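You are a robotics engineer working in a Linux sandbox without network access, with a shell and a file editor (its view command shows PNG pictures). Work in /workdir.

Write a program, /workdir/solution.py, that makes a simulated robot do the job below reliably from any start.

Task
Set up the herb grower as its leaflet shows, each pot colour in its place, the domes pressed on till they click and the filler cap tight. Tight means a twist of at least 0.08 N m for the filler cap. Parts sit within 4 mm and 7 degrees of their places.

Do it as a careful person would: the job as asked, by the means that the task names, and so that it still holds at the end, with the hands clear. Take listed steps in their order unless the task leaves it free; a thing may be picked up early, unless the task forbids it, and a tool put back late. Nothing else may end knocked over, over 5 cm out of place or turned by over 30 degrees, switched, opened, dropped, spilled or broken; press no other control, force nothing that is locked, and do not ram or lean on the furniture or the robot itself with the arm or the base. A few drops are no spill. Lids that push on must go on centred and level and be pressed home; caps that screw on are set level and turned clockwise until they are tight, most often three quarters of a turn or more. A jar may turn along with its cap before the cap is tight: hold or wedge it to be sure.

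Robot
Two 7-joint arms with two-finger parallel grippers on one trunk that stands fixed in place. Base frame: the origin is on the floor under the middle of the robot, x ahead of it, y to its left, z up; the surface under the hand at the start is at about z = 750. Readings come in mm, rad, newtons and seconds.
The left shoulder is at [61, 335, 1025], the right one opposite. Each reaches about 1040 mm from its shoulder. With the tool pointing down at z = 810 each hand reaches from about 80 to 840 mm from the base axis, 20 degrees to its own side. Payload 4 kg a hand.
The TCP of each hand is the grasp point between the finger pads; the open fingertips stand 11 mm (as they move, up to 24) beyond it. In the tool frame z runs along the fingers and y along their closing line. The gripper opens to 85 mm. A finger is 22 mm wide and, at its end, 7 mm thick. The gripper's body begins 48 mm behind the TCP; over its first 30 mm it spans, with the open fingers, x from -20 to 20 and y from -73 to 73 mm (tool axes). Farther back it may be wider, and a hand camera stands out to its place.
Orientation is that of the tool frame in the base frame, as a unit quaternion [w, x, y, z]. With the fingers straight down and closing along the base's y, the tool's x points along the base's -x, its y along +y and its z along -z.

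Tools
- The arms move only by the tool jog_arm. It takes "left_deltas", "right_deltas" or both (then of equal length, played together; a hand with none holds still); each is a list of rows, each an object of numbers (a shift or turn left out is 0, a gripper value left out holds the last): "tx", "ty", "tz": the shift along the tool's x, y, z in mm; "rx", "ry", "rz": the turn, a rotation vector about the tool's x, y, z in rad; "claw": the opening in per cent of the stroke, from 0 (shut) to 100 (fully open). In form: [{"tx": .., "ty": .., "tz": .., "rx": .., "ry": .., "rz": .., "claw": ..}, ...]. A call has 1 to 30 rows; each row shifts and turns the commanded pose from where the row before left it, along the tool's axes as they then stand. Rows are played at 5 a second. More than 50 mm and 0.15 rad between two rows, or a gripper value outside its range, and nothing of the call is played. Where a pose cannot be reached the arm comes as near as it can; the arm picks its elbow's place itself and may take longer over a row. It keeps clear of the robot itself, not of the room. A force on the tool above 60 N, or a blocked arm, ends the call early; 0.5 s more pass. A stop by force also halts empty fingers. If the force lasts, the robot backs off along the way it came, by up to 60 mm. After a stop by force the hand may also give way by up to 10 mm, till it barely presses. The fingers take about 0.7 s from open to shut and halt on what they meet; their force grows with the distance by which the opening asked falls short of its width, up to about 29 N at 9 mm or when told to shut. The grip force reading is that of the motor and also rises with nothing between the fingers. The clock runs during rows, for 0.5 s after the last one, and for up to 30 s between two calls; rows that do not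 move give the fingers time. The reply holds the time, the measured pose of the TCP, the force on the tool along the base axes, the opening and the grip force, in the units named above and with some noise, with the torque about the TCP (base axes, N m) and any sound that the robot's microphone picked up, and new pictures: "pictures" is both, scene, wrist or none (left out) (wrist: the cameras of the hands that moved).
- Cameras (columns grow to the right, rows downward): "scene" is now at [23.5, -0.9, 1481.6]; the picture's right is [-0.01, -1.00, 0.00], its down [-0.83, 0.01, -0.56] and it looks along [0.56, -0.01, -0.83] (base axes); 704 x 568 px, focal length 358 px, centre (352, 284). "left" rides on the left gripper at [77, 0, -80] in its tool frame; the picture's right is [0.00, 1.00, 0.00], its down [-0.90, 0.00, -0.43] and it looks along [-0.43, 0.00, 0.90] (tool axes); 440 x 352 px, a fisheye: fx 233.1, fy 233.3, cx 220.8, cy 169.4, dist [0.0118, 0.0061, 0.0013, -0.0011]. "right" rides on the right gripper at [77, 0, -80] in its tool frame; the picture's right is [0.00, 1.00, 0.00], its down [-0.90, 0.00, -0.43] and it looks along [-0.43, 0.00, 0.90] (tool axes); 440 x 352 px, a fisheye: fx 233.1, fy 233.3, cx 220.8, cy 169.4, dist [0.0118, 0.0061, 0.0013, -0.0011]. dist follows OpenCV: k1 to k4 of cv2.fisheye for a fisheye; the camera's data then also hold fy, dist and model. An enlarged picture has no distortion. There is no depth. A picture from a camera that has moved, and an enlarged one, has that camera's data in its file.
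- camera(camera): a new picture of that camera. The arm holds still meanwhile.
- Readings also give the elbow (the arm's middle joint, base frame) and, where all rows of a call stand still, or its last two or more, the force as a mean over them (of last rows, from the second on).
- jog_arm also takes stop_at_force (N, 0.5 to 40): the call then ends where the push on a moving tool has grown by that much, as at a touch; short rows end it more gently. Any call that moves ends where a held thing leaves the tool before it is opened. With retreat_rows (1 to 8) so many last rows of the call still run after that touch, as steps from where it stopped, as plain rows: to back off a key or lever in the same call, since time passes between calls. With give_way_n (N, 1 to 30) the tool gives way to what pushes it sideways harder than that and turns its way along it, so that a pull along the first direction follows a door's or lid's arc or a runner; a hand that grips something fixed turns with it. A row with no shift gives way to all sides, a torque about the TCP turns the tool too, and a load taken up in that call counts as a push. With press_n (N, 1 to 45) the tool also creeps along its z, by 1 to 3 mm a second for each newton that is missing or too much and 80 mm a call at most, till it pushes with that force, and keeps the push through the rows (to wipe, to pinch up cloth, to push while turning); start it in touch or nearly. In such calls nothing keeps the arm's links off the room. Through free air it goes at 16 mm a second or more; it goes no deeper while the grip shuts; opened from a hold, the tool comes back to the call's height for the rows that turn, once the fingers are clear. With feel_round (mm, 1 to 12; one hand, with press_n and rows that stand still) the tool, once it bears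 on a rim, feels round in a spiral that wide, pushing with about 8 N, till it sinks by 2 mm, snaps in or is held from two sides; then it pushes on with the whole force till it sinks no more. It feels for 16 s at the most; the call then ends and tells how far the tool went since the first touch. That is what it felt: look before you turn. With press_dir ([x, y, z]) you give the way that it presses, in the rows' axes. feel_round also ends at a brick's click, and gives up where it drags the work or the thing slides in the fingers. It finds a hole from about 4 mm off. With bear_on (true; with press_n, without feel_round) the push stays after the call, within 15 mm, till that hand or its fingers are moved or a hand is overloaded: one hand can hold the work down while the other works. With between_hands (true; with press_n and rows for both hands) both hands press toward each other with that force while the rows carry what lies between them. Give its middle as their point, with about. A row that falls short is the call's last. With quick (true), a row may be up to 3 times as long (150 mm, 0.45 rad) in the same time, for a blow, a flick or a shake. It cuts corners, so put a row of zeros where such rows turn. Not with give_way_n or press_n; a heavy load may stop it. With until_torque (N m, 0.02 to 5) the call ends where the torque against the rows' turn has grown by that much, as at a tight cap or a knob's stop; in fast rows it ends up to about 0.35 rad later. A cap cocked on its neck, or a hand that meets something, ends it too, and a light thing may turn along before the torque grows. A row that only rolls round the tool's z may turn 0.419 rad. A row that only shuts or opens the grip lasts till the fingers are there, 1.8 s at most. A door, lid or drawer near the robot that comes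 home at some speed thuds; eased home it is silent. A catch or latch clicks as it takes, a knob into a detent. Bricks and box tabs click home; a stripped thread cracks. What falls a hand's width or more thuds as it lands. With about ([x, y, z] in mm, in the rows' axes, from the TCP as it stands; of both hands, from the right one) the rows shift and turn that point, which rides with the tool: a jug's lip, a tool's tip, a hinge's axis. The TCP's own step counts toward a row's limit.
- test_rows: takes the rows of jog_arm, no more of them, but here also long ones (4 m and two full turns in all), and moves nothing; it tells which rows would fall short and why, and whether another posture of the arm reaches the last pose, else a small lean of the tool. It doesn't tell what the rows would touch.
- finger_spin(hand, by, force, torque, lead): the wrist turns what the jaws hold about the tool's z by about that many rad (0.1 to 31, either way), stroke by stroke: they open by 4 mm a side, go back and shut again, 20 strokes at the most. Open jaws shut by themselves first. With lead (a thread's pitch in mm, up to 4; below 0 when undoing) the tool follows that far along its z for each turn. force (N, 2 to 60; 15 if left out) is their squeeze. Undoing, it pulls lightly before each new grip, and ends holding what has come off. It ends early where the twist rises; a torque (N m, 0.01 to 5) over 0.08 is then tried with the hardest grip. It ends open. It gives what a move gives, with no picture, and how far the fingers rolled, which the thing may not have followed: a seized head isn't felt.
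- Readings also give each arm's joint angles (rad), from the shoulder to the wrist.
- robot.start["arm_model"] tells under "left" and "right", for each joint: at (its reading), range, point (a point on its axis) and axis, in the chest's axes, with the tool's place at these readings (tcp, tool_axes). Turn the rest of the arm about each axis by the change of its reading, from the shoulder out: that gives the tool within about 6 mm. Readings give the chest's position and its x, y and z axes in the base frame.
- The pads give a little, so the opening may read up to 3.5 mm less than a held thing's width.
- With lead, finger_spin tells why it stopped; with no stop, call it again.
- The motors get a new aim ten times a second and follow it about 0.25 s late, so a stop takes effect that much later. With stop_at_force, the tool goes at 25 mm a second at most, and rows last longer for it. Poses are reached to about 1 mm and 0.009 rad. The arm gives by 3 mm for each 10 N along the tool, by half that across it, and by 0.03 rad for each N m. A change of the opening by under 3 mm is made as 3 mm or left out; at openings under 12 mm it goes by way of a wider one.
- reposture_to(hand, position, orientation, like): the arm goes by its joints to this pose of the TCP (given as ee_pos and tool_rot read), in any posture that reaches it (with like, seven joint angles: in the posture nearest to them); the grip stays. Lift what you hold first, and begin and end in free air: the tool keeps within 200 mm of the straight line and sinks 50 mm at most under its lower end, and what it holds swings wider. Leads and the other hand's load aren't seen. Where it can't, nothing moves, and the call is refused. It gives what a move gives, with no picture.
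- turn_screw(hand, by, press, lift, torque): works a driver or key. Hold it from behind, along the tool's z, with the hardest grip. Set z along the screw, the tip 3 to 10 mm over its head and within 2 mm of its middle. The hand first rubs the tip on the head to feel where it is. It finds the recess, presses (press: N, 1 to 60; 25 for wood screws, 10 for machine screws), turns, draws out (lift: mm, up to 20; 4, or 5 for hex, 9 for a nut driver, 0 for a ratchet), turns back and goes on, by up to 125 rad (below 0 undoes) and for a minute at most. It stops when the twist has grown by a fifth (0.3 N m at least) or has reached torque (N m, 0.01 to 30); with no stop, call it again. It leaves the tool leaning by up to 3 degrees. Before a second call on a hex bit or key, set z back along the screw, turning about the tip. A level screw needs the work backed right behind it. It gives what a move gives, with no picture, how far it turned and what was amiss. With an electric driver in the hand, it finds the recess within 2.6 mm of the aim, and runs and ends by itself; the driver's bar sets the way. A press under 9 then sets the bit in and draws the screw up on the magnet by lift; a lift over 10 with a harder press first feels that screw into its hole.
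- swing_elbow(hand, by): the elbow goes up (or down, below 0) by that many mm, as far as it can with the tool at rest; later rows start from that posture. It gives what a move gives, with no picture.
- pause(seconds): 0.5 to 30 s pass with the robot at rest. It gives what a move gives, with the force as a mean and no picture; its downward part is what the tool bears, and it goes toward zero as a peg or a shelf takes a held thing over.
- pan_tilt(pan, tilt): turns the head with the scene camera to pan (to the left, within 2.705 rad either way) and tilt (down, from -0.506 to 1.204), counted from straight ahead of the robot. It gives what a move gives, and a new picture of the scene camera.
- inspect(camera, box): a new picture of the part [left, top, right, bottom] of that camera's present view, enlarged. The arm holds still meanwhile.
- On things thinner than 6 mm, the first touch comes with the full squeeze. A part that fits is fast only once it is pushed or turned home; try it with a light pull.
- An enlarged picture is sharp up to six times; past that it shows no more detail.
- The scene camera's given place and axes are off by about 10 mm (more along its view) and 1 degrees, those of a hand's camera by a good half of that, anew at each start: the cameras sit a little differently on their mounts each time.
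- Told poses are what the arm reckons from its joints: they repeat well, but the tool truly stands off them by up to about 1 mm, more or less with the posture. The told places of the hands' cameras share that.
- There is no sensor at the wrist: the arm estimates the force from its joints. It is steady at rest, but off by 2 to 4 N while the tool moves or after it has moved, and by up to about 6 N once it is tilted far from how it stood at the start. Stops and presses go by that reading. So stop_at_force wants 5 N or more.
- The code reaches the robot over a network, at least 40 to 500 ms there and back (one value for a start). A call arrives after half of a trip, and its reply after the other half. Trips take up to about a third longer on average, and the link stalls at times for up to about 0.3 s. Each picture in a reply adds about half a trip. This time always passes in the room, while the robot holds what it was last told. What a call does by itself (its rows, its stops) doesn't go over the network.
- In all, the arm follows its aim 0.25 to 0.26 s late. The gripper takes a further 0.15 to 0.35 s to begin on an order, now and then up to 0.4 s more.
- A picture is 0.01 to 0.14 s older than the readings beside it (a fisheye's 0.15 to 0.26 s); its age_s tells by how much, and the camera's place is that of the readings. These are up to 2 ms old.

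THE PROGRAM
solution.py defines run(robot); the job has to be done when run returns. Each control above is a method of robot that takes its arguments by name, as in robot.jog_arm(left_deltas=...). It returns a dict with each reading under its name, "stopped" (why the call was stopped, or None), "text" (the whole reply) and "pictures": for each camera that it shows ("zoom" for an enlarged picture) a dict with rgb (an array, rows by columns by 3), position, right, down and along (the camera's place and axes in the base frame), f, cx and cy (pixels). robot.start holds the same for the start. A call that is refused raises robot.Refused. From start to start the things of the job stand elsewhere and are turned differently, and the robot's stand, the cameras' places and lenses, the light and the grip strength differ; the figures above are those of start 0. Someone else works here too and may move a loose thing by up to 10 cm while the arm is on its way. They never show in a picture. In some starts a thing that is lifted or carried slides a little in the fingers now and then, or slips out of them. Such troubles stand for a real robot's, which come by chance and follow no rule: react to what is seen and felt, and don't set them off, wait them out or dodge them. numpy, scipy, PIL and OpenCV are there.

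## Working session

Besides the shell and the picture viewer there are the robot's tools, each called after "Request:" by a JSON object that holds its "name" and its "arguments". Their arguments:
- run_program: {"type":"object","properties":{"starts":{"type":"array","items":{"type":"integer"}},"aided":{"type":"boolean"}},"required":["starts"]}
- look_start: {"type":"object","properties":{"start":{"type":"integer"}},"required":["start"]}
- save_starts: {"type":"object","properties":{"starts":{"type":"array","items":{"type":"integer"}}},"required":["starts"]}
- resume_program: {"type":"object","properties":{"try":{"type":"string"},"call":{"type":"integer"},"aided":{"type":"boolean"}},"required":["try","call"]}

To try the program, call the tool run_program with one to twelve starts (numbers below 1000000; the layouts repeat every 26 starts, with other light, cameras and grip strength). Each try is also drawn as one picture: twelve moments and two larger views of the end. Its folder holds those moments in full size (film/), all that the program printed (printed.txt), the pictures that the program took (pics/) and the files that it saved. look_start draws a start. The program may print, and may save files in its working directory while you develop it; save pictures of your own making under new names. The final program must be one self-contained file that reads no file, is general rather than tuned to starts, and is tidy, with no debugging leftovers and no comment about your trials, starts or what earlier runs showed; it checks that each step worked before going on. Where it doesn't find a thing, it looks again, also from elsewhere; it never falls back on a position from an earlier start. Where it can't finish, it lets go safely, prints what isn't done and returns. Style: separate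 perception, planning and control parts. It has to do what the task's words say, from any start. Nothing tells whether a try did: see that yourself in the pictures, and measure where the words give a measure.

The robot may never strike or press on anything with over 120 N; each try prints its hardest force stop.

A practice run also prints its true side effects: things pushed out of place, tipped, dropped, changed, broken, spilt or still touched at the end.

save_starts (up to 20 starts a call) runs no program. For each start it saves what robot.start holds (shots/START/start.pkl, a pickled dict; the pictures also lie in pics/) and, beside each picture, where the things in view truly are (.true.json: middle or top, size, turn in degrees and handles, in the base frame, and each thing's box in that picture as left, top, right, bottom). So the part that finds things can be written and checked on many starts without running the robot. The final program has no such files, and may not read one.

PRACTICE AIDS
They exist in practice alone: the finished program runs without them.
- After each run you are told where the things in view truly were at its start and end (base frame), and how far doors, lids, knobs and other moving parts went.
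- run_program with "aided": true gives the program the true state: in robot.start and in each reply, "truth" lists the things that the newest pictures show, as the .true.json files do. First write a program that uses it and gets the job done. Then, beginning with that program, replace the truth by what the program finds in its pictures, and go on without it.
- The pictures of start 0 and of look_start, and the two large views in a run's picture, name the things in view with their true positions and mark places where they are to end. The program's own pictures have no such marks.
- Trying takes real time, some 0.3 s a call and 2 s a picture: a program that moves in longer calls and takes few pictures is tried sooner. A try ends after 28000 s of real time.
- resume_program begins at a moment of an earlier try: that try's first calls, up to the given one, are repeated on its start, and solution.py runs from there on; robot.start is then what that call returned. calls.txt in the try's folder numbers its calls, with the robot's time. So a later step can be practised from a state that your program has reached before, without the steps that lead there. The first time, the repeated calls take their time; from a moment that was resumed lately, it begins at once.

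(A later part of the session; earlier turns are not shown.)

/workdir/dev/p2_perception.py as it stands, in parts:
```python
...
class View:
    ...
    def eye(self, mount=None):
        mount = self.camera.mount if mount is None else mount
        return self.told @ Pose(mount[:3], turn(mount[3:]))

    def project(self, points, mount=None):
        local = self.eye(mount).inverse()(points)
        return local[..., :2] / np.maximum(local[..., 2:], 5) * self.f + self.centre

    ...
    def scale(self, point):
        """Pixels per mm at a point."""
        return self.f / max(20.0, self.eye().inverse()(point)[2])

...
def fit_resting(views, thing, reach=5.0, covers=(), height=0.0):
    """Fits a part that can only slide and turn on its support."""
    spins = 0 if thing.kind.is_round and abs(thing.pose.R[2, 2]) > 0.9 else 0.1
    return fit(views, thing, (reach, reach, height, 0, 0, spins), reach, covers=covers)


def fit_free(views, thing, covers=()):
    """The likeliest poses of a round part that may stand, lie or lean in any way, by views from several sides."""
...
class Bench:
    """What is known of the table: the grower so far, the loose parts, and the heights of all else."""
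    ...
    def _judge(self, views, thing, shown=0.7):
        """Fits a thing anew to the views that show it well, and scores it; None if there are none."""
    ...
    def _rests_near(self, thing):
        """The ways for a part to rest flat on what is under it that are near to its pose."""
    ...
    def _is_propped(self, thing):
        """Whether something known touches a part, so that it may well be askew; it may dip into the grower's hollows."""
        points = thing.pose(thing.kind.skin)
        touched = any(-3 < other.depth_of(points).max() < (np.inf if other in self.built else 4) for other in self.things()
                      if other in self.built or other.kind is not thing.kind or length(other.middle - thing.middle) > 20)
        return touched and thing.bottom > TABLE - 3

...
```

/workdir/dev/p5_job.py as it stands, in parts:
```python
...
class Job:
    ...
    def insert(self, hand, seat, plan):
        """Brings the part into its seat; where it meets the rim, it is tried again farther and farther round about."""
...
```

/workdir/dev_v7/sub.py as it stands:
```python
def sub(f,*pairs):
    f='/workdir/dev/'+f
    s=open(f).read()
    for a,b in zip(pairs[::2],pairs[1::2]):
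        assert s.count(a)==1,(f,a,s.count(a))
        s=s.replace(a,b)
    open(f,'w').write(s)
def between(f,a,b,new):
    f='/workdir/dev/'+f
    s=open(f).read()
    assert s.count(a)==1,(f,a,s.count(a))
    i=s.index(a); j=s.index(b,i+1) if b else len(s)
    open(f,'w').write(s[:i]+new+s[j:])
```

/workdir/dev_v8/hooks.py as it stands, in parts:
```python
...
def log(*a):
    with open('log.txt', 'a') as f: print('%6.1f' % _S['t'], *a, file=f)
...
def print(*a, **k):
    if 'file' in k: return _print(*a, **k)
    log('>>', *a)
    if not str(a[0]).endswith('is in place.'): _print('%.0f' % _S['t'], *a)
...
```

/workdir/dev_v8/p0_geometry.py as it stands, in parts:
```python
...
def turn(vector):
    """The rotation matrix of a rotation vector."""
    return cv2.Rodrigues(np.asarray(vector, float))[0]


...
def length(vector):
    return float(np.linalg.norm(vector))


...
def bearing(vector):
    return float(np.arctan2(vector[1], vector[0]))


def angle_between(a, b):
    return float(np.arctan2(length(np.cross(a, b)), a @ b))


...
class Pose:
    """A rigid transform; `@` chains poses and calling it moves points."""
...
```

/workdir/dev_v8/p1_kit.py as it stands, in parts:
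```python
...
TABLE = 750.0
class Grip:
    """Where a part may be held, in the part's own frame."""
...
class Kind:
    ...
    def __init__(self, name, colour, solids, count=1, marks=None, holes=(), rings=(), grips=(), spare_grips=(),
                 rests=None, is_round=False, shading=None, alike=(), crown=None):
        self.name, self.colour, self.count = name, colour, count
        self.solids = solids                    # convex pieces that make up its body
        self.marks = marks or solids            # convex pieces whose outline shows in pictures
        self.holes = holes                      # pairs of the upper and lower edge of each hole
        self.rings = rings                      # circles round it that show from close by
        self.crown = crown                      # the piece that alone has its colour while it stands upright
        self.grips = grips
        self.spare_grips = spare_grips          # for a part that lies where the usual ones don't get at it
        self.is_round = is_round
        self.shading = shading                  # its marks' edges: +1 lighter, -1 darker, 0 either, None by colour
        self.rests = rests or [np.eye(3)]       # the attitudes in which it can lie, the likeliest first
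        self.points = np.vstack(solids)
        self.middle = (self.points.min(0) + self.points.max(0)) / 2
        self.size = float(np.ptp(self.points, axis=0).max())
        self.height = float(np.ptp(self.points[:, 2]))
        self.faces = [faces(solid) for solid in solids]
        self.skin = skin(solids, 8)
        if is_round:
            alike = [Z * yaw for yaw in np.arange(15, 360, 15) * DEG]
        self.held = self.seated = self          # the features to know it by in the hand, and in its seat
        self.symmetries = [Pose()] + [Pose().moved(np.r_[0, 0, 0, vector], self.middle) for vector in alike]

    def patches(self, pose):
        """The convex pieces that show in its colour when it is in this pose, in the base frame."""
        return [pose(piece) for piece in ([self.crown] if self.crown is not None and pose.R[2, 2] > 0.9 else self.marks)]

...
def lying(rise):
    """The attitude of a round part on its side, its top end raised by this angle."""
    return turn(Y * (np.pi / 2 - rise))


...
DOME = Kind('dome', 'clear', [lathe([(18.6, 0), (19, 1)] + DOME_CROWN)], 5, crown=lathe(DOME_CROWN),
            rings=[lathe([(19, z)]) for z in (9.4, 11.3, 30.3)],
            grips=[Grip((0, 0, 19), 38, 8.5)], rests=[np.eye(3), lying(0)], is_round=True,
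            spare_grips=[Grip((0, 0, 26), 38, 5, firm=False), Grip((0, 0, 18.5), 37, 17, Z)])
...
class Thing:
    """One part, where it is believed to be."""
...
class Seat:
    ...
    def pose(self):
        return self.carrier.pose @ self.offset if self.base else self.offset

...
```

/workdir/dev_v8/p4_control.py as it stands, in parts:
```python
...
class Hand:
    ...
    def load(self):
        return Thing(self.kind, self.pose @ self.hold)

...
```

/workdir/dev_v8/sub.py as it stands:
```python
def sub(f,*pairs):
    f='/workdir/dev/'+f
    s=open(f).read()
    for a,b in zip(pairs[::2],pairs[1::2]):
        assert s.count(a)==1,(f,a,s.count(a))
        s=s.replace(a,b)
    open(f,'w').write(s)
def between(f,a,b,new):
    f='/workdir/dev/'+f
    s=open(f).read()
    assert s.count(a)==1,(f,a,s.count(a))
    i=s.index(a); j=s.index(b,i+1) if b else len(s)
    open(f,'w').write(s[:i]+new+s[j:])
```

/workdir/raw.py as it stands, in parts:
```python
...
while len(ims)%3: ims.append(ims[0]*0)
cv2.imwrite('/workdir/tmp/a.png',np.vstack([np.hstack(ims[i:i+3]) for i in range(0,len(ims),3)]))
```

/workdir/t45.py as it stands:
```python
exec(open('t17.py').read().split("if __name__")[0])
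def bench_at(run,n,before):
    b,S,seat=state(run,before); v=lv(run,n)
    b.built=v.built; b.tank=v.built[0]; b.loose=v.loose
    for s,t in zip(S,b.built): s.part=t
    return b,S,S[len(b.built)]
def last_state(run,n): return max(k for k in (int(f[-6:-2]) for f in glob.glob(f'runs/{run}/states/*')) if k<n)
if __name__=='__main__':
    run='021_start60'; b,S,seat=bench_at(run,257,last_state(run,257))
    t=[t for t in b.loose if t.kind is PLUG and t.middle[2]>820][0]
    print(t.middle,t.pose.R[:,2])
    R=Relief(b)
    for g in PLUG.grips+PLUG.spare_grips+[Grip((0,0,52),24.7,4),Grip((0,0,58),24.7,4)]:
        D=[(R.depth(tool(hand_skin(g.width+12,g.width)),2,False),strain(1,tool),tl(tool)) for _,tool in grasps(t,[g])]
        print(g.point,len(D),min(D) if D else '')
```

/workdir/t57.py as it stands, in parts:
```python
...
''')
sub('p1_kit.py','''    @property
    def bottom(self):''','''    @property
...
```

```bash
cd /workdir; grep -H "study.* dome " runs/0[123]*/log.txt | grep -v "> None" | sed 's/runs.//; s/.log.txt:/ /' | cut -c1-200
```

```text
017_start46  676.2     study [338, 341, 344] 3.1s dome [704.5 -92.9 768.5] -> [704.4 -93.2 768.5] tilt 0 bottom 750.0 0.83 
017_start46  801.6     study [414, 417, 420] 4.0s dome [ 389.3 -199.2  768.5] -> [ 391.7 -199.   771.4] tilt 10 bottom 750.0 0.62 
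017_start46  899.8     study [466, 469, 472] 4.4s dome [384.1 -21.8 768.5] -> [384.3 -20.  768.5] tilt 0 bottom 750.0 0.79 
017_start46  925.7     study [478, 481, 484] 3.8s dome [386.6 -24.1 768.5] -> [386.5 -23.6 768.5] tilt 0 bottom 750.0 0.64 
017_start46 1060.5     study [535, 538, 541] 3.0s dome [ 391.4 -197.7  768.5] -> [ 392.1 -199.5  772.6] tilt 5 bottom 752.6 0.64 
017_start46 1077.0     study [544, 547, 550] 2.8s dome [ 391.9 -200.   772.6] -> [ 393.5 -200.2  768.5] tilt 0 bottom 750.0 0.64 
017_start46 1192.9     study [588, 591, 594] 4.1s dome [ 393.2 -198.4  768.5] -> [ 396.2 -200.7  768.5] tilt 0 bottom 750.0 0.68 
017_start46 1309.1     study [631, 634, 637] 3.4s dome [ 403.3 -202.2  768.5] -> [ 403.2 -203.   769.8] tilt 4 bottom 750.0 0.66 
017_start46 1557.2     study [743, 746, 749] 2.8s dome [ 525.7 -691.1  768.5] -> [ 523.1 -668.2  789.6] tilt 8 bottom 768.9 0.81 
017_start46 1594.0     study [752, 755, 758] 3.0s dome [ 522.8 -671.4  789.6] -> [ 523.9 -671.3  809.3] tilt 11 bottom 787.6 0.72 
017_start46 1682.8     study [775, 778, 781] 2.7s dome [ 523.9 -671.3  809.3] -> [ 523.  -670.9  807.1] tilt 5 bottom 787.1 0.80 
017_start46 1718.2     study [784, 787, 790] 2.6s dome [ 523.  -671.2  807.1] -> [ 525.9 -673.   804.8] tilt 18 bottom 781.5 0.82 
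017_start46 1785.1     study [798, 801, 804] 2.9s dome [ 525.9 -673.   804.8] -> [ 525.4 -672.8  805.3] tilt 16 bottom 782.3 0.79 
017_start46 1815.6     study [807, 810, 813] 2.9s dome [ 525.6 -672.1  805.3] -> [ 525.9 -672.4  804.5] tilt 17 bottom 781.4 0.78 
017_start46 1891.7     study [823, 826, 829] 3.0s dome [ 525.9 -672.4  804.5] -> [ 523.2 -672.   807.8] tilt 10 bottom 786.5 0.76 
017_start46 1922.0     study [832, 835, 838] 3.0s dome [ 523.4 -672.1  807.8] -> [ 522.9 -671.5  807. ] tilt 3 bottom 787.6 0.81 
017_start46 2001.8     study [846, 849, 852] 3.5s dome [ 522.9 -671.5  807. ] -> [ 522.9 -671.4  807.5] tilt 3 bottom 788.2 0.81 
017_start46 2037.1     study [855, 858, 861] 2.3s dome [ 522.5 -671.6  807.5] -> [ 522.6 -671.5  807.3] tilt 3 bottom 788.0 0.83 
017_start46 2118.2     study [869, 872, 875] 2.4s dome [ 522.6 -671.5  807.3] -> [ 522.8 -671.3  807.7] tilt 3 bottom 788.2 0.81 
017_start46 2153.8     study [878, 881, 884] 2.4s dome [ 522.4 -671.3  807.7] -> [ 526.5 -672.8  803.9] tilt 18 bottom 780.6 0.80 
017_start46 2207.8     study [891, 894, 897] 2.8s dome [ 526.5 -672.8  803.9] -> [ 522.9 -671.1  807.6] tilt 4 bottom 787.9 0.83 
017_start46 2243.2     study [900, 903, 906] 2.4s dome [ 522.7 -671.4  807.6] -> [ 523.2 -671.1  806.9] tilt 4 bottom 787.1 0.81 
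017_start46 2334.8     study [918, 921, 924] 2.9s dome [ 523.2 -671.1  806.9] -> [ 525.9 -672.7  805. ] tilt 17 bottom 781.8 0.75 
017_start46 2363.0     study [927, 930, 933] 2.6s dome [ 525.6 -672.4  805. ] -> [ 525.4 -672.6  805. ] tilt 16 bottom 782.1 0.80 
017_start47  559.3     study [353, 356, 359] 3.4s dome [ 459.5 -316.4  768.5] -> [ 459.1 -316.6  768.5] tilt 0 bottom 750.0 0.76 
017_start47  668.7     study [404, 407, 410] 2.7s dome [ 584.4 -644.1  768.5] -> [ 569.1 -617.8  798.3] tilt 10 bottom 776.8 0.65 
017_start47  736.6     study [431, 434, 437] 4.3s dome [ 465.2 -391.8  768.5] -> [ 464.4 -392.   768.5] tilt 0 bottom 750.0 0.72 
018_start32  585.2     study [350, 353, 356] 3.6s dome [ 407.5 -315.1  768.5] -> [ 406.8 -315.   768.5] tilt 0 bottom 750.0 0.72 true-err [-0.2 -0.   0.5] tilt 0 yaw 71.0
018_start33  648.7     study [331, 334, 337] 3.8s dome [ 310.4 -369.3  768.5] -> [ 310.2 -368.6  768.5] tilt 0 bottom 750.0 0.67 
018_start33  710.2     study [359, 362, 365] 3.7s dome [ 752.5 -476.3  768.5] -> [ 752.1 -475.9  768.5] tilt 0 bottom 750.0 0.84 
018_start34  613.0     study [328, 331, 334] 3.6s dome [ 348.2 -286.7  768.5] -> [ 348.2 -287.   768.5] tilt 0 bottom 750.0 0.74 true-err [0.2 0.  0.5] tilt 0 yaw 143.0
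018_start34  710.7     study [378, 381, 384] 4.2s dome [ 586.8 -456.   768.5] -> [ 587.4 -455.7  768.5] tilt 0 bottom 750.0 0.77 
018_start34  782.2     study [409, 413, 416] 4.0s dome [ 588.4 -456.3  768.5] -> [ 588.4 -455.5  768.5] tilt 0 bottom 750.0 0.80 
018_start36  647.2     study [339, 342, 345] 3.4s dome [ 964.7 -401.9  768.5] -> [ 964.4 -401.8  768.5] tilt 0 bottom 750.0 0.80 
018_start36  762.3     study [383, 386, 389] 4.6s dome [496.3  37.9 768.5] -> [496.3  38.2 768.5] tilt 0 bottom 750.0 0.85 true-err [0.3 1.2 0.5] tilt 0 yaw -50.0
018_start38  430.9     study [264, 267, 270] 3.9s dome [723.  -73.8 768.5] -> [722.9 -73.9 768.5] tilt 0 bottom 750.0 0.79 
018_start38  474.9     study [293, 296, 299] 3.6s dome [ 628.  -216.8  768.5] -> [ 627.8 -217.4  768.5] tilt 0 bottom 750.0 0.80 true-err [-0.2 -1.4  0.5] tilt 0 yaw 143.0
018_start38  558.7     study [343, 346, 349] 4.0s dome [ 773.5 -448.9  768.5] -> [ 773.  -449.4  766.5] tilt 1 bottom 747.9 0.86 true-err [-0.  -0.4 -1.5] tilt 0 yaw -107.0
018_start38  665.6     study [387, 390, 393] 3.8s dome [ 459.3 -533.3  768.5] -> [ 459.4 -532.9  768.5] tilt 0 bottom 750.0 0.74 
018_start38  825.6     study [461, 464, 467] 3.9s dome [ 459.9 -532.8  768.5] -> [ 459.7 -533.   768.5] tilt 0 bottom 750.0 0.75 
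018_start38  891.3     study [495, 498, 501] 3.8s dome [ 460.4 -533.6  768.5] -> [ 460.6 -533.3  768.5] tilt 0 bottom 750.0 0.82 
018_start39  489.5     study [300, 303, 306] 3.8s dome [715.6 103.4 768.5] -> [715.4 103.4 768.5] tilt 0 bottom 750.0 0.83 true-err [-0.6  0.4  0.5] tilt 0 yaw -31.0
018_start39  706.5     study [440, 443, 446] 4.3s dome [ 835.7 -361.7  768.5] -> [ 835.7 -362.2  768.5] tilt 0 bottom 750.0 0.89 
018_start39  793.2     study [485, 488, 491] 3.7s dome [ 788.8 -372.5  768.5] -> [ 790.3 -372.8  768.5] tilt 180 bottom 750.0 0.76 
018_start43  549.9     study [337, 340, 343] 3.9s dome [ 300.4 -190.1  768.5] -> [ 300.5 -190.2  768.5] tilt 0 bottom 750.0 0.81 
018_start43  746.6     study [443, 446, 449] 4.1s dome [415.2 -99.  768.5] -> [415.3 -99.3 768.5] tilt 0 bottom 750.0 0.82 
018_start45  470.3     study [297, 300, 303] 3.8s dome [ 643.  -413.5  768.5] -> [ 642.9 -413.6  768.5] tilt 0 bottom 750.0 0.79 
018_start45  552.1     study [348, 351, 354] 3.6s dome [ 368.7 -246.6  768.5] -> [ 368.4 -247.1  768.5] tilt 0 bottom 750.0 0.77 true-err [ 0.4 -0.1  0.5] tilt 0 yaw -122.0
018_start45  657.3     study [391, 394, 397] 4.2s dome [ 349.  -386.   768.5] -> [ 348.7 -385.9  768.5] tilt 0 bottom 750.0 0.69 
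018_start48  518.3     study [337, 340, 343] 4.0s dome [ 457.  -504.7  768.5] -> [ 457.  -504.6  768.5] tilt 0 bottom 750.0 0.76 
018_start48  617.5     study [381, 384, 387] 3.7s dome [418.9 -84.5 768.5] -> [418.8 -84.6 768.5] tilt 0 bottom 750.0 0.82 
018_start51  391.9     study [268, 271, 274] 4.2s dome [ 732.5 -151.   768.5] -> [ 733.  -150.3  768.5] tilt 0 bottom 750.0 0.89 
018_start51  500.7     study [340, 343, 346] 4.1s dome [ 608.  -475.3  768.5] -> [ 608.1 -475.7  768.5] tilt 0 bottom 750.0 0.76 
019_start27  607.0     study [378, 381, 384] 3.5s dome [ 425.4 -354.4  768.5] -> [ 425.2 -354.   768.5] tilt 0 bottom 750.0 0.82 
019_start30  651.8     study [360, 363, 366] 3.6s dome [ 645.  -548.8  768.5] -> [ 644.9 -548.3  768.5] tilt 0 bottom 750.0 0.85 true-err [-0.1 -1.3  0.5] tilt 0 yaw -72.0
019_start31  626.3     study [361, 364, 367] 3.5s dome [ 905.7 -362.9  768.5] -> [ 904.8 -364.   768.5] tilt 0 bottom 750.0 0.80 true-err [-0.2 -0.   0.5] tilt 0 yaw 49.0
019_start35  686.0     study [396, 399, 402] 3.6s dome [ 329.9 -327.2  768.5] -> [ 329.7 -327.1  768.5] tilt 0 bottom 750.0 0.76 true-err [-0.3 -0.1  0.5] tilt 0 yaw 128.0
019_start37  449.9     study [276, 279, 282] 5.3s dome [400.5 -49.6 768.5] -> [400.7 -50.  768.5] tilt 0 bottom 750.0 0.86 
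019_start37  653.1     study [390, 393, 396] 4.0s dome [ 394.6 -362.4  768.5] -> [ 395.  -362.   768.5] tilt 0 bottom 750.0 0.73 true-err [-0.  -0.   0.5] tilt 0 yaw -59.0
019_start41  500.5     study [307, 310, 313] 4.7s dome [694.8  37.1 768.5] -> [693.6  35.9 768.5] tilt 180 bottom 750.0 0.77 
019_start41  548.0     study [329, 332, 335] 4.8s dome [702.1 -19.2 769. ] -> [702.4 -19.4 769. ] tilt 90 bottom 750.0 0.74 
019_start41  699.2     study [396, 399, 402] 3.7s dome [711.   76.5 769. ] -> [710.9  76.6 769. ] tilt 90 bottom 750.0 0.76 
019_start42  658.7     study [356, 359, 362] 3.6s dome [ 385.8 -301.1  768.5] -> [ 386.  -301.1  768.5] tilt 0 bottom 750.0 0.74 
019_start44  435.2     study [268, 271, 274] 4.4s dome [ 731.2 -121.1  768.5] -> [ 731.3 -121.4  768.5] tilt 0 bottom 750.0 0.91 true-err [ 0.3 -0.4  0.5] tilt 0 yaw 122.0
019_start44  826.4     study [494, 497, 500] 3.4s dome [358.1  -5.1 768.5] -> [357.9  -5.  768.5] tilt 0 bottom 750.0 0.84 
019_start50  487.3     study [292, 295, 298] 4.4s dome [ 596.7 -453.4  768.5] -> [ 596.3 -453.4  768.5] tilt 0 bottom 750.0 0.85 
019_start50  703.3     study [376, 379, 382] 3.1s dome [716.4 -33.1 768.5] -> [716.5 -33.6 768.5] tilt 0 bottom 750.0 0.87 true-err [-0.5 -0.6  0.5] tilt 0 yaw -54.0
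020_start29  525.4     study [329, 332, 335] 3.3s dome [723.9 -27.5 768.5] -> [724.1 -27.4 768.5] tilt 0 bottom 750.0 0.84 true-err [ 1.1 -0.4  0.5] tilt 0 yaw 148.0
020_start29  600.8     study [375, 378, 381] 4.0s dome [701.3 239.  768.5] -> [701.2 238.9 768.5] tilt 0 bottom 750.0 0.92 true-err [ 1.2 -0.1  0.5] tilt 0 yaw 168.0
021_start52  676.3     study [436, 439, 442] 3.6s dome [771.5  31.3 768.5] -> [774.   33.5 775.7] tilt 43 bottom 749.5 0.73 
021_start52  817.3     study [514, 517, 520] 2.9s dome [771.   31.1 768.5] -> [773.8  33.5 776.1] tilt 43 bottom 749.9 0.74 
021_start52  842.4     study [523, 526, 529] 2.7s dome [773.7  33.5 776.1] -> [773.9  33.7 776.2] tilt 42 bottom 750.0 0.72 
021_start52  890.8     study [545, 548, 551] 3.2s dome [724.3 -10.1 768.5] -> [723.8 -10.5 768.5] tilt 180 bottom 750.0 0.73 
021_start52  939.7     study [571, 574, 577] 3.4s dome [ 703.  -119.6  769.1] -> [ 702.9 -119.5  769. ] tilt 90 bottom 750.0 0.76 
021_start53  598.0     study [343, 346, 349] 4.2s dome [707.7 137.1 768.5] -> [707.7 137.  768.5] tilt 0 bottom 750.0 0.89 true-err [0.7 1.  0.5] tilt 0 yaw -172.0
021_start53  648.5     study [370, 373, 376] 4.5s dome [709.8 147.4 769. ] -> [710.  147.7 769. ] tilt 90 bottom 750.0 0.75 true-err [1.  0.7 0. ] tilt 90 yaw 67.0
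021_start53  688.1     study [389, 392, 395] 4.4s dome [700.3 171.2 769. ] -> [700.2 171.2 769. ] tilt 90 bottom 750.0 0.71 true-err [1.2 1.2 0. ] tilt 90 yaw -179.0
021_start53  826.6     study [470, 473, 476] 4.1s dome [ 427.  -354.1  768.5] -> [ 426.2 -354.5  768.5] tilt 0 bottom 750.0 0.84 
021_start53  875.9     study [498, 501, 504] 3.6s dome [ 759.2 -404.9  768.5] -> [ 759.  -405.   768.5] tilt 0 bottom 750.0 0.89 
021_start54  556.2     study [378, 381, 384] 3.7s dome [ 358.2 -193.6  768.5] -> [ 358.2 -193.9  768.5] tilt 0 bottom 750.0 0.88 true-err [0.2 0.1 0.5] tilt 0 yaw 180.0
021_start54  600.3     study [407, 410, 413] 3.9s dome [ 416.9 -516.5  768.5] -> [ 416.6 -517.   768.5] tilt 0 bottom 750.0 0.79 
021_start54  818.8     study [548, 551, 554] 3.5s dome [ 454.1 -152.7  768.5] -> [ 457.  -154.   768.5] tilt 180 bottom 750.0 0.76 
021_start54  870.6     study [574, 577, 580] 3.7s dome [ 465.5 -157.8  769. ] -> [ 465.2 -158.4  769. ] tilt 90 bottom 750.0 0.80 
021_start54  920.4     study [597, 600, 603] 4.1s dome [ 422.9 -168.7  769.1] -> [ 422.2 -167.9  769. ] tilt 90 bottom 750.0 0.78 
021_start55  463.3     study [265, 268, 271] 3.4s dome [723.3 -26.3 768.5] -> [723.3 -26.2 768.5] tilt 0 bottom 750.0 0.86 true-err [0.3 0.8 0.5] tilt 0 yaw 148.0
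021_start55  719.2     study [415, 418, 421] 3.3s dome [739.5 -75.3 769. ] -> [739.3 -72.5 768.5] tilt 180 bottom 750.0 0.78 
021_start55  743.9     study [424, 427, 430] 4.4s dome [737.6 -74.5 768.5] -> [739.  -72.8 768.5] tilt 180 bottom 750.0 0.68 
021_start55  805.2     study [452, 455, 458] 4.0s dome [707.2  65.8 768.5] -> [703.   67.4 768.5] tilt 180 bottom 750.0 0.66 
021_start55  848.1     study [473, 476, 479] 2.9s dome [696.8  80.9 769.1] -> [696.8  80.8 769. ] tilt 90 bottom 750.0 0.74 
021_start55  874.5     study [484, 487, 490] 4.1s dome [699.   80.7 769. ] -> [698.5  81.4 769. ] tilt 90 bottom 750.0 0.76 
021_start55  917.1     study [504, 507, 510] 3.1s dome [705.2 122.3 769. ] -> [705.3 122.3 769. ] tilt 90 bottom 750.0 0.70 
021_start56  654.0     study [420, 423, 426] 4.5s dome [ 644.9 -548.3  768.5] -> [ 645.2 -548.2  768.5] tilt 0 bottom 750.0 0.88 true-err [ 0.2 -0.2  0.5] tilt 0 yaw -72.0
021_start56  724.4     study [464, 467, 470] 4.1s dome [ 836.4 -588.4  768.5] -> [ 837.3 -587.9  768.5] tilt 0 bottom 750.0 0.85 
021_start56  906.8     study [585, 588, 591] 3.8s dome [ 578.9 -421.1  768.5] -> [ 578.2 -422.6  768.5] tilt 180 bottom 750.0 0.70 
021_start56  928.0     study [594, 597, 600] 3.5s dome [ 578.1 -422.2  768.5] -> [ 578.2 -422.6  768.5] tilt 180 bottom 750.0 0.76 
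021_start56  966.0     study [613, 616, 619] 3.5s dome [ 418.4 -406.1  768.5] -> [ 418.2 -409.4  769. ] tilt 90 bottom 750.0 0.68 
021_start58  562.0     study [348, 351, 354] 3.9s dome [ 743.4 -238.7  768.5] -> [ 741.7 -238.6  768.5] tilt 0 bottom 750.0 0.91 
021_start59  604.3     study [400, 403, 406] 3.9s dome [ 309.8 -367.8  768.5] -> [ 310.3 -368.9  768.5] tilt 0 bottom 750.0 0.83 
021_start62  459.2     study [296, 299, 302] 3.6s dome [549.6  97.9 769. ] -> [550.4  96.8 769. ] tilt 90 bottom 750.0 0.76 true-err [ 2.4 -0.2 -0. ] tilt 90 yaw -70.0
021_start63  602.0     study [340, 343, 346] 3.7s dome [ 395.  -361.7  768.5] -> [ 394.7 -362.1  768.5] tilt 0 bottom 750.0 0.84 true-err [-0.3 -0.1  0.5] tilt 0 yaw -59.0
021_start63  741.5     study [399, 402, 405] 4.7s dome [ 591.8 -152.8  769. ] -> [ 592.  -152.3  769. ] tilt 90 bottom 750.0 0.73 
021_start63  784.5     study [418, 421, 424] 3.6s dome [ 419.2 -148.5  769. ] -> [ 418.7 -148.6  769. ] tilt 90 bottom 750.0 0.66 
025_start105  557.6     study [356, 359, 362] 4.5s dome [ 425.1 -355.8  768.5] -> [ 424.6 -355.8  768.5] tilt 0 bottom 750.0 0.83 
025_start107  521.4     study [286, 289, 292] 4.3s dome [724.4 -27.2 768.5] -> [724.4 -27.3 768.5] tilt 0 bottom 750.0 0.88 
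025_start109  701.1     study [344, 347, 350] 4.2s dome [ 718.3 -112.2  768.5] -> [ 718.  -112.3  768.5] tilt 0 bottom 750.0 0.84 
025_start109  813.3     study [413, 416, 419] 4.2s dome [ 553.8 -434.2  768.5] -> [ 553.8 -434.2  768.5] tilt 0 bottom 750.0 0.91 
025_start109  911.2     study [464, 467, 470] 4.2s dome [ 905.4 -362.   768.5] -> [ 904.9 -363.5  768.5] tilt 0 bottom 750.0 0.82 
025_start110  563.6     study [328, 331, 334] 4.0s dome [ 742.4 -237.   768.5] -> [ 742.  -237.8  768.5] tilt 0 bottom 750.0 0.88 
025_start111  671.3     study [331, 334, 337] 4.4s dome [ 309.6 -368.2  768.5] -> [ 309.5 -368.7  768.5] tilt 0 bottom 750.0 0.83 
025_start114  545.3     study [316, 319, 322] 4.7s dome [ 453.1 -148.9  768.5] -> [ 453.1 -149.1  768.5] tilt 0 bottom 750.0 0.90 
025_start114  630.1     study [366, 369, 372] 3.9s dome [ 964.6 -401.3  768.5] -> [ 964.5 -401.7  768.5] tilt 0 bottom 750.0 0.88 
026_start121  666.7     study [398, 401, 404] 3.7s dome [414.8 -99.  768.5] -> [414.4 -99.2 768.5] tilt 0 bottom 750.0 0.90 
026_start123  521.9     study [306, 309, 312] 3.0s dome [765.9  31.8 768.5] -> [766.1  31.9 768.5] tilt 0 bottom 750.0 0.93 
026_start123  578.0     study [340, 343, 346] 3.9s dome [751.2 236.2 769. ] -> [748.8 232.2 769. ] tilt 90 bottom 750.0 0.76 
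026_start123  879.6     study [504, 507, 510] 3.2s dome [748.9 233.7 769. ] -> [748.5 233.7 769. ] tilt 90 bottom 750.0 0.72 
026_start123 1041.8     study [589, 592, 595] 3.6s dome [ 361.6 -302.8  768.5] -> [ 361.6 -303.   768.5] tilt 0 bottom 750.0 0.81 true-err [ 0.6 -0.   0.5] tilt 0 yaw 104.0
026_start123 1093.7     study [618, 621, 624] 4.1s dome [ 349.2 -385.9  768.5] -> [ 349.  -386.   768.5] tilt 0 bottom 750.0 0.84 
026_start125  677.4     study [408, 411, 414] 4.6s dome [ 465.7 -391.3  768.5] -> [ 465.6 -391.1  768.5] tilt 0 bottom 750.0 0.84 
026_start125  787.2     study [469, 472, 475] 4.4s dome [ 713.5 -431.2  768.5] -> [ 713.3 -431.4  768.5] tilt 0 bottom 750.0 0.92 true-err [0.3 0.6 0.5] tilt 0 yaw -148.0
031_start128  497.5     study [303, 306, 309] 3.2s dome [ 679.7 -343.   768.5] -> [ 679.4 -343.2  768.5] tilt 0 bottom 750.0 0.89 
031_start128  727.9     study [385, 388, 391] 4.3s dome [ 370.8 -412.   768.5] -> [ 370.6 -412.1  768.5] tilt 0 bottom 750.0 0.84 true-err [ 0.6 -0.1  0.5] tilt 0 yaw -140.0
031_start128  827.5     study [436, 439, 442] 4.3s dome [716.8 -32.5 768.5] -> [717.1 -33.  768.5] tilt 0 bottom 750.0 0.95 true-err [ 0.1 -0.   0.5] tilt 0 yaw -54.0
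031_start128 1311.0     study [691, 694, 697] 4.5s dome [419.2 -37.2 768.5] -> [420.5 -36.9 768.5] tilt 180 bottom 750.0 0.71 true-err [0.5 0.1 0.5] tilt 180 yaw -90.0
031_start128 1357.0     study [710, 713, 716] 5.2s dome [430.6 -23.  769. ] -> [430.8 -22.8 769. ] tilt 90 bottom 750.0 0.84 true-err [-0.2  0.2  0. ] tilt 90 yaw -152.0
031_start130  523.7     study [334, 337, 340] 3.8s dome [ 711.1 -158.5  768.5] -> [ 711.5 -158.9  768.5] tilt 0 bottom 750.0 0.86 
031_start131  799.1     study [413, 416, 419] 4.1s dome [ 426.6 -353.3  768.5] -> [ 426.1 -353.8  768.5] tilt 0 bottom 750.0 0.85 
031_start132  744.8     study [455, 458, 461] 4.3s dome [ 652.9 -458.7  768.5] -> [ 652.9 -458.5  768.5] tilt 0 bottom 750.0 0.82 
031_start133  525.0     study [319, 322, 325] 4.8s dome [701.6 161.1 768.5] -> [701.1 161.  768.5] tilt 0 bottom 750.0 0.86 true-err [ 0.1 -0.   0.5] tilt 0 yaw 162.0
031_start133  980.8     study [590, 593, 596] 5.9s dome [ 422.4 -116.3  768.5] -> [ 421.2 -118.9  768.5] tilt 180 bottom 750.0 0.68 true-err [0.2 0.1 0.5] tilt 180 yaw -53.0
031_start133 1010.2     study [599, 602, 605] 4.1s dome [ 421.2 -119.1  768.5] -> [ 421.4 -118.8  768.5] tilt 180 bottom 750.0 0.68 true-err [0.4 0.2 0.5] tilt 180 yaw -53.0
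031_start134  716.3     study [450, 453, 456] 4.7s dome [ 645.3 -547.2  768.5] -> [ 645.6 -547.1  768.5] tilt 0 bottom 750.0 0.91 true-err [ 0.6 -0.1  0.5] tilt 0 yaw -72.0
031_start135  454.1     study [301, 304, 307] 3.3s dome [ 718.7 -111.5  768.5] -> [ 718.9 -111.3  768.5] tilt 0 bottom 750.0 0.86 true-err [-0.1 -0.3  0.5] tilt 0 yaw -126.0
031_start135  741.9     study [438, 441, 444] 4.7s dome [ 543.6 -355.4  768.5] -> [ 545.  -354.2  774. ] tilt 0 bottom 755.4 0.82 
031_start135  944.2     study [560, 563, 566] 4.2s dome [ 541.5 -355.6  774. ] -> [ 541.7 -355.6  774.4] tilt 0 bottom 755.8 0.81 
031_start135 1142.5     study [683, 686, 689] 4.1s dome [ 540.9 -350.9  774.4] -> [ 539.5 -351.1  770. ] tilt 172 bottom 750.9 0.73 
031_start135 1184.5     study [703, 706, 709] 3.5s dome [ 412.1 -371.5  769. ] -> [ 412.4 -375.8  771.8] tilt 115 bottom 749.3 0.74 
031_start135 1217.5     study [722, 725, 728] 3.3s dome [ 417.9 -368.9  769. ] -> [ 418.1 -369.3  769. ] tilt 90 bottom 750.0 0.71 
031_start136  534.2     study [352, 355, 358] 3.8s dome [ 565.5 -203.   768.5] -> [ 565.3 -203.2  768.5] tilt 0 bottom 750.0 0.91 
031_start137  646.2     study [394, 397, 400] 4.6s dome [721.4 -87.4 768.5] -> [721.5 -87.6 768.5] tilt 0 bottom 750.0 0.88 true-err [0.5 0.4 0.5] tilt 0 yaw -105.0
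031_start137  758.6     study [470, 473, 476] 4.6s dome [ 311.4 -368.3  768.5] -> [ 311.  -368.1  768.5] tilt 0 bottom 750.0 0.85 
031_start138  752.5     study [445, 448, 451] 4.9s dome [ 603.1 -274.2  768.5] -> [ 601.  -274.2  768.5] tilt 180 bottom 750.0 0.64 
031_start138  776.4     study [454, 457, 460] 4.3s dome [ 601.5 -273.8  768.5] -> [ 601.  -274.3  768.5] tilt 180 bottom 750.0 0.65 
031_start138  862.1     study [485, 488, 491] 4.6s dome [ 680.7 -426.2  769. ] -> [ 680.2 -425.4  769. ] tilt 90 bottom 750.0 0.66 
031_start138  899.8     study [504, 507, 510] 4.2s dome [ 701.7 -388.2  769. ] -> [ 701.5 -388.5  769. ] tilt 90 bottom 750.0 0.74 
031_start138 1163.9     study [667, 670, 673] 3.4s dome [ 702.6 -391.3  769. ] -> [ 702.5 -390.7  769. ] tilt 90 bottom 750.0 0.70 
031_start138 1207.3     study [687, 690, 693] 4.1s dome [ 699.7 -391.8  768.5] -> [ 700.  -391.6  768.5] tilt 0 bottom 750.0 0.88 
```

```bash
cd /workdir; cat > t64.py <<'E'
exec(open('t45.py').read().split("if __name__=='__main__':\n    run")[0])
import re
cases=[]
for run in sorted(glob.glob('runs/0[123]*')):
    try: L=open(run+'/log.txt').read()
    except: continue
    if run[5:8] in('017',): continue
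    for m in re.finditer(r'study \[(.*?)\] \S+ dome \[(.*?)\] -> \[(.*?)\] tilt (\d+) bottom (\S+) (\S+)',L):
        N=[int(x) for x in m.group(1).split(',')]; start=np.array(m.group(2).split(),float); mid=np.array(m.group(3).split(),float); tilt=int(m.group(4))
        cases.append((run[5:],N,start,mid,tilt,float(m.group(5))))
odd=[c for c in cases if c[4]>5 or c[5]>752]; up=[c for c in cases if c not in odd] if 0 else [c for c in cases if not(c[4]>5 or c[5]>752)][::5]
print(len(odd),len(up))
out=[]
for run,N,start,mid,tilt,bot in odd+up:
    V=[lv(run,n) for n in N]; b=Bench(V[-1].built[0]); b.built=V[-1].built; b.loose=[t for t in V[-1].loose if not(t.kind is DOME and length(t.middle-mid)<30)]
    th=Thing(DOME,Pose(start-DOME.middle))
    free=fit_free(V,th,b.built)
    out.append((run,N,start,mid,tilt,[(p.p,p.R) for p in free]))
pickle.dump(out,open('tmp/domes.pkl','wb'))
E
time python3 t64.py
```

```text
42 16
real	2m33.376s
user	2m32.773s
sys	0m0.545s
```

```bash
cd /workdir; cat > t65.py <<'E'
exec(open('t45.py').read().split("if __name__=='__main__':\n    run")[0])
D=pickle.load(open('tmp/domes.pkl','rb'))
ims=[]
sel=[int(a) for a in sys.argv[1:]]
for i in sel:
    run,N,start,mid,tilt,free=D[i]
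    for n in N:
        v=lv(run,n); u=v.project(mid); r=int(36*v.scale(mid))
        M_=np.array([[80/r,0,80-u[0]*80/r],[0,80/r,80-u[1]*80/r]])
        im=cv2.warpAffine(v.raw[...,::-1].copy(),M_,(160,160),flags=cv2.INTER_CUBIC)
        cv2.putText(im,'%d t%d'%(i,tilt),(2,12),0,.45,(0,0,255),1); ims.append(im)
while len(ims)%9: ims.append(ims[0]*0)
cv2.imwrite('tmp/a.png',np.vstack([np.hstack(ims[i:i+9]) for i in range(0,len(ims),9)]))
E
python3 t65.py $(seq 0 2 41) 43 45 47
```

```text
(no output)
```

View /workdir/tmp/a.png

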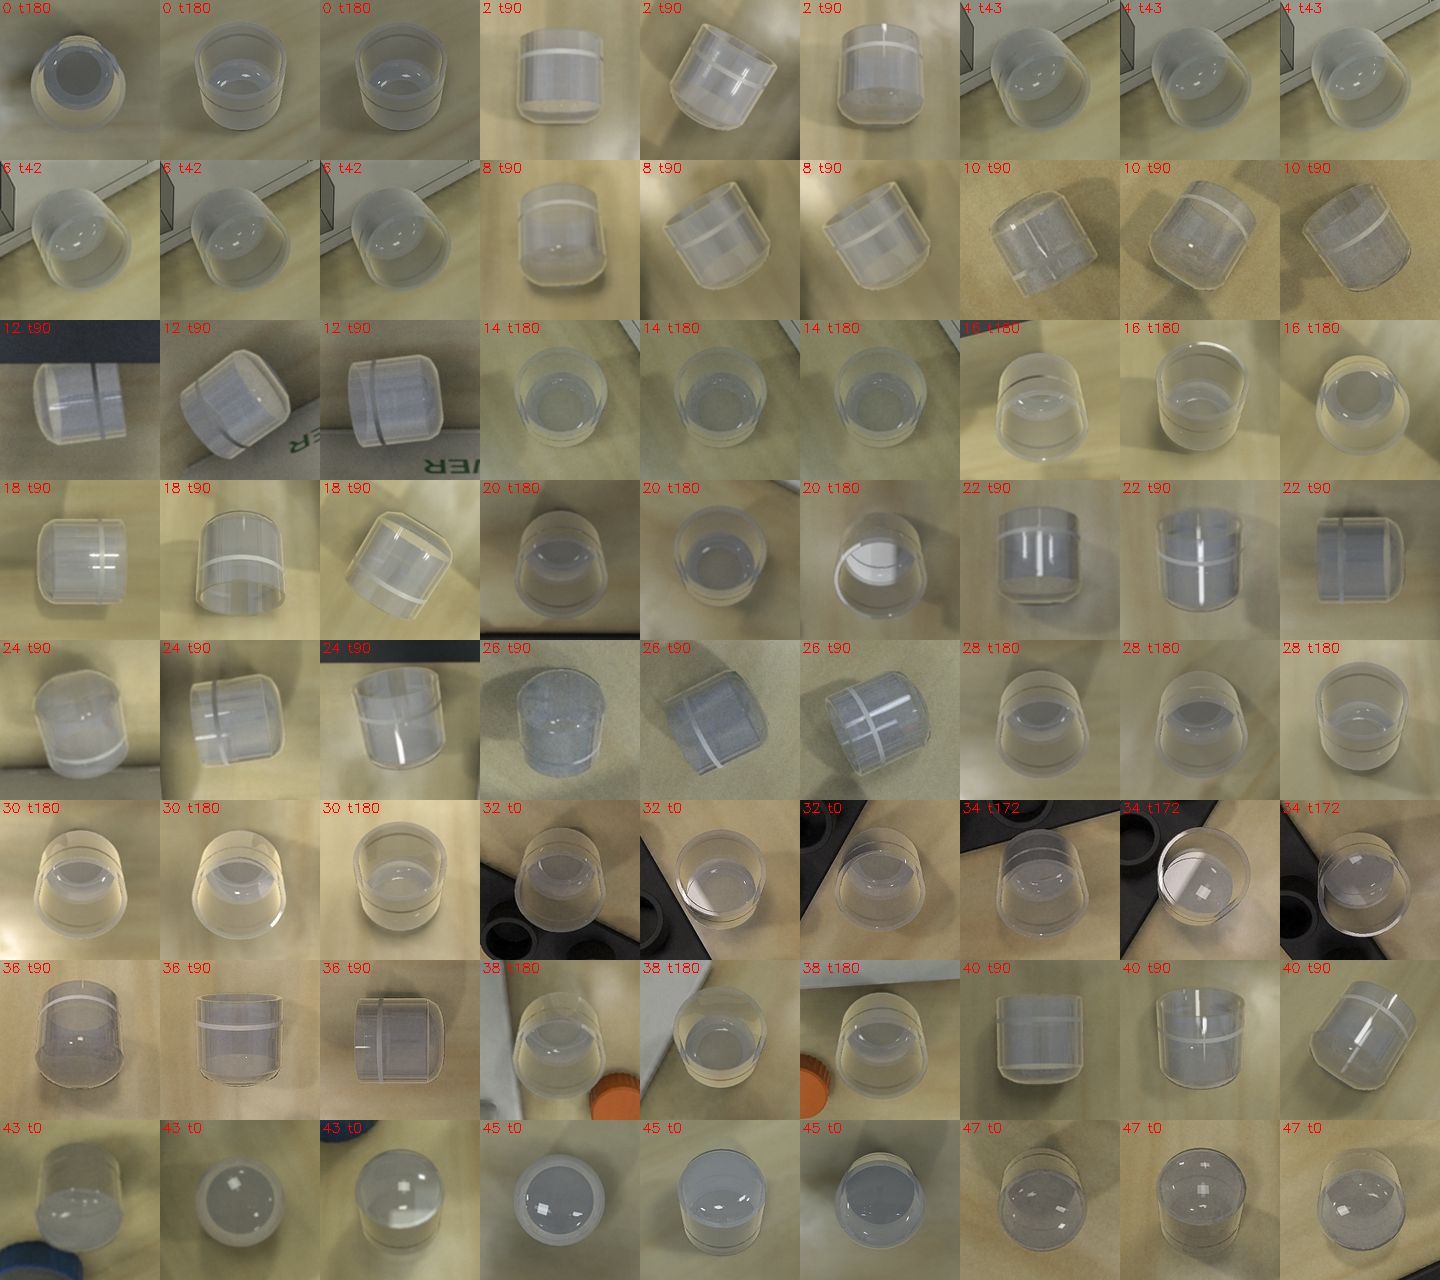

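```bash
cd /workdir; cat > t66.py <<'E'
exec(open('t45.py').read().split("if __name__=='__main__':\n    run")[0])
D=pickle.load(open('tmp/domes.pkl','rb'))
for i,(run,N,start,mid,tilt,free) in enumerate(D):
    V=[lv(run,n) for n in N]; b=Bench(V[-1].built[0]); b.built=V[-1].built; b.loose=[t for t in V[-1].loose if not(t.kind is DOME and length(t.middle-mid)<30)]
    th=Thing(DOME,Pose(start-DOME.middle))
    F=[Thing(DOME,Pose(*p)) for p in free]
    flat=[r for g in F+[th] for r in b._rests_near(g)]; askew=[g for g in F if b._is_propped(g) or abs(g.bottom-TABLE)<3]
    best={}
    for g in flat+askew:
        s=b._judge(V,g,0.4)
        if not s: continue
        m=s.score-(0 if g in flat else .04 if b._is_propped(g) else .12)
        t=np.degrees(angle_between(s.pose.R[:,2],Z)); key=('F' if g in flat else 'a')+('up' if t<30 else 'inv' if t>150 else 'ly%d'%(round(np.degrees(bearing(s.pose.R[:,2]))/60)%6))
        if m>best.get(key,(0,))[0]: best[key]=(m,fit_resting(V,s,5.,b.built)[1])
    print(i,run,N[0],'t',tilt,' '.join('%s %.2f(e%.2f)'%(k,*v) for k,v in sorted(best.items(),key=lambda kv:-kv[1][0])[:4]))
E
python3 - <<'E'
import sys; sys.path.insert(0,'dev')
from sub import *
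sub('p1_kit.py','''        return [pose(piece) for piece in ([self.crown] if self.crown is not None and pose.R[2, 2] > 0.9 else self.marks)]''',
'''        on_end = self.crown is not None and abs(pose.R[2, 2]) > 0.9
        return [pose(piece) for piece in ([self.crown] if on_end else self.marks)]''',
"the piece that alone has its colour while it stands upright","the piece that alone has its colour while it stands on end",
"grips=[Grip((0, 0, 19), 38, 8.5)], rests=[np.eye(3), lying(0)], is_round=True,","grips=[Grip((0, 0, 19), 38, 8.5)], rests=[np.eye(3), lying(0), turn(Y * np.pi)], is_round=True,")
E
python3 t66.py
```

```text
0 018_start39 485 t 180 Finv 0.80(e0.89) ainv 0.70(e0.93) Fup 0.65(e0.55)
1 019_start41 307 t 180 Finv 0.82(e0.97) ainv 0.69(e0.97) Fup 0.61(e0.56)
2 019_start41 329 t 90 Fly1 0.73(e0.76) Fup 0.65(e0.40) Fly4 0.64(e0.60) aly1 0.61(e0.75)
3 019_start41 396 t 90 Fly1 0.76(e0.80) Fly4 0.63(e0.58) aly1 0.63(e0.80) Fup 0.58(e0.32)
4 021_start52 436 t 43 aly3 0.60(e0.97) Fup 0.55(e0.46) aly0 0.54(e0.85)
5 021_start52 514 t 43 aly3 0.62(e0.99) aly0 0.56(e0.86) Fup 0.54(e0.40)
6 021_start52 523 t 42 aly3 0.60(e0.95) aly0 0.55(e0.87) Fup 0.55(e0.47)
7 021_start52 545 t 180 Finv 0.77(e0.99) ainv 0.63(e0.95) Fup 0.59(e0.56)
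8 021_start52 571 t 90 Fly5 0.76(e0.77) Fly2 0.72(e0.71) Fup 0.66(e0.47) aly5 0.63(e0.75)
9 021_start53 370 t 90 Fly0 0.75(e0.71) Fup 0.68(e0.50) Fly3 0.64(e0.52) aly0 0.64(e0.74)
10 021_start53 389 t 90 Fly2 0.70(e0.62) Fly5 0.63(e0.48) Fup 0.60(e0.41) aly2 0.58(e0.63)
11 021_start54 548 t 180 Finv 0.82(e0.97) ainv 0.71(e1.00) Fup 0.58(e0.52)
12 021_start54 574 t 90 Fly2 0.80(e0.82) Fly5 0.69(e0.66) aly2 0.68(e0.84) Fup 0.60(e0.36)
13 021_start54 597 t 90 Fly2 0.78(e0.81) Fly5 0.69(e0.65) aly2 0.66(e0.82) aly5 0.60(e0.71)
14 021_start55 415 t 180 Finv 0.84(e0.99) ainv 0.72(e0.99) aup 0.70(e0.89) Fup 0.68(e0.60)
15 021_start55 424 t 180 Finv 0.75(e0.78) ainv 0.65(e0.82) Fup 0.62(e0.55) aup 0.61(e0.77)
16 021_start55 452 t 180 Finv 0.72(e0.82) ainv 0.65(e0.91) Fup 0.52(e0.40)
17 021_start55 473 t 90 Fly4 0.73(e0.76) Fly1 0.65(e0.59) Fup 0.64(e0.46) Fly0 0.63(e0.61)
18 021_start55 484 t 90 Fly4 0.75(e0.75) aly4 0.65(e0.80) Fup 0.64(e0.40) Fly1 0.64(e0.55)
19 021_start55 504 t 90 Fly2 0.70(e0.74) Fup 0.58(e0.38) Fly0 0.58(e0.49) Fly4 0.57(e0.53)
20 021_start56 585 t 180 Finv 0.76(e0.92) ainv 0.64(e0.92) Fup 0.52(e0.45)
21 021_start56 594 t 180 Finv 0.80(e1.00) ainv 0.67(e0.98) Fup 0.58(e0.51) aly1 0.34(e0.48)
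22 021_start56 613 t 90 Fly5 0.68(e0.72) Fly2 0.64(e0.65) Fup 0.61(e0.41) Finv 0.54(e0.37)
23 021_start62 296 t 90 Fly3 0.76(e0.79) Fly0 0.67(e0.64) Fup 0.64(e0.41) aly3 0.62(e0.76)
24 021_start63 399 t 90 Fly5 0.73(e0.73) aly5 0.65(e0.82) Fly2 0.64(e0.57) Fup 0.63(e0.39)
25 021_start63 418 t 90 Fly1 0.66(e0.69) Fup 0.58(e0.33) Fly4 0.54(e0.50) aly1 0.54(e0.68)
26 026_start123 340 t 90 Fly4 0.76(e0.72) aly4 0.65(e0.75) Fup 0.64(e0.42) Fly1 0.63(e0.45)
27 026_start123 504 t 90 Fly4 0.71(e0.65) Fly1 0.70(e0.61) Fup 0.59(e0.34) Fly2 0.55(e0.37)
28 031_start128 691 t 180 Finv 0.77(e0.97) ainv 0.65(e0.97) Fup 0.51(e0.46) Fly3 0.37(e0.40)
29 031_start128 710 t 90 Fly2 0.84(e0.87) Fly5 0.74(e0.71) aly2 0.71(e0.87) Fup 0.66(e0.46)
30 031_start133 590 t 180 Finv 0.75(e0.99) ainv 0.63(e0.97) Fup 0.50(e0.50) Fly4 0.37(e0.43)
31 031_start133 599 t 180 Finv 0.75(e0.94) ainv 0.65(e0.98) Fup 0.58(e0.63)
32 031_start135 438 t 0 aup 0.78(e0.96) Finv 0.78(e0.96) ainv 0.74(e0.94) Fup 0.60(e0.59)
33 031_start135 560 t 0 Finv 0.79(e0.95) aup 0.78(e0.93) ainv 0.74(e0.93) Fup 0.52(e0.41)
34 031_start135 683 t 172 ainv 0.74(e0.96) Finv 0.56(e0.58) Fup 0.50(e0.49)
35 031_start135 703 t 115 aly5 0.63(e0.75) Fup 0.60(e0.41) aly2 0.58(e0.64)
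36 031_start135 722 t 90 Fly4 0.71(e0.68) Fly2 0.62(e0.54) Fup 0.61(e0.38) aly4 0.61(e0.72)
37 031_start138 445 t 180 Finv 0.72(e0.93) ainv 0.61(e0.96) Fup 0.45(e0.44)
38 031_start138 454 t 180 Finv 0.73(e0.94) ainv 0.62(e0.95) Fup 0.51(e0.48)
39 031_start138 485 t 90 Fly1 0.67(e0.70) Fup 0.58(e0.34) aly1 0.54(e0.70) Fly4 0.52(e0.44)
40 031_start138 504 t 90 Fly2 0.74(e0.75) Fly5 0.64(e0.57) Fup 0.64(e0.44) aly2 0.62(e0.75)
41 031_start138 667 t 90 Fly2 0.69(e0.75) Fup 0.59(e0.37) Fly5 0.59(e0.55) aly2 0.57(e0.78)
42 018_start32 350 t 0 Fup 0.78(e0.68) aup 0.73(e0.79) Finv 0.45(e0.29)
43 018_start34 409 t 0 Fup 0.86(e0.79) aup 0.72(e0.76) Finv 0.53(e0.36)
44 018_start38 343 t 1 aup 0.78(e0.87) Fup 0.75(e0.59) Finv 0.53(e0.22)
45 018_start39 440 t 0 Fup 0.91(e0.87) aup 0.78(e0.84) Finv 0.61(e0.38)
46 018_start45 391 t 0 Fup 0.80(e0.65) aup 0.67(e0.67) Finv 0.45(e0.32)
47 019_start27 378 t 0 Fup 0.91(e0.85) aup 0.79(e0.86) Finv 0.52(e0.43)
48 019_start37 390 t 0 Fup 0.81(e0.71) aup 0.68(e0.70) Finv 0.48(e0.39)
49 019_start50 376 t 0 Fup 0.91(e0.83) Finv 0.64(e0.51)
50 021_start53 498 t 0 Fup 0.89(e0.82) aup 0.80(e0.86) Finv 0.60(e0.43)
51 021_start56 464 t 0 Fup 0.85(e0.73) aup 0.74(e0.76) Finv 0.57(e0.44)
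52 025_start107 286 t 0 Fup 0.88(e0.81) aup 0.78(e0.87) Finv 0.58(e0.36)
53 025_start111 331 t 0 Fup 0.84(e0.72) aup 0.71(e0.71) Finv 0.40(e0.35)
54 026_start123 589 t 0 Fup 0.82(e0.71) aup 0.75(e0.80) Finv 0.51(e0.33)
55 031_start128 385 t 0 Fup 0.84(e0.76) aup 0.74(e0.79) Finv 0.53(e0.46)
56 031_start133 319 t 0 Fup 0.87(e0.77) aup 0.81(e0.89) Finv 0.54(e0.43)
57 031_start137 470 t 0 Fup 0.86(e0.77) aup 0.73(e0.76) Finv 0.39(e0.36)
```

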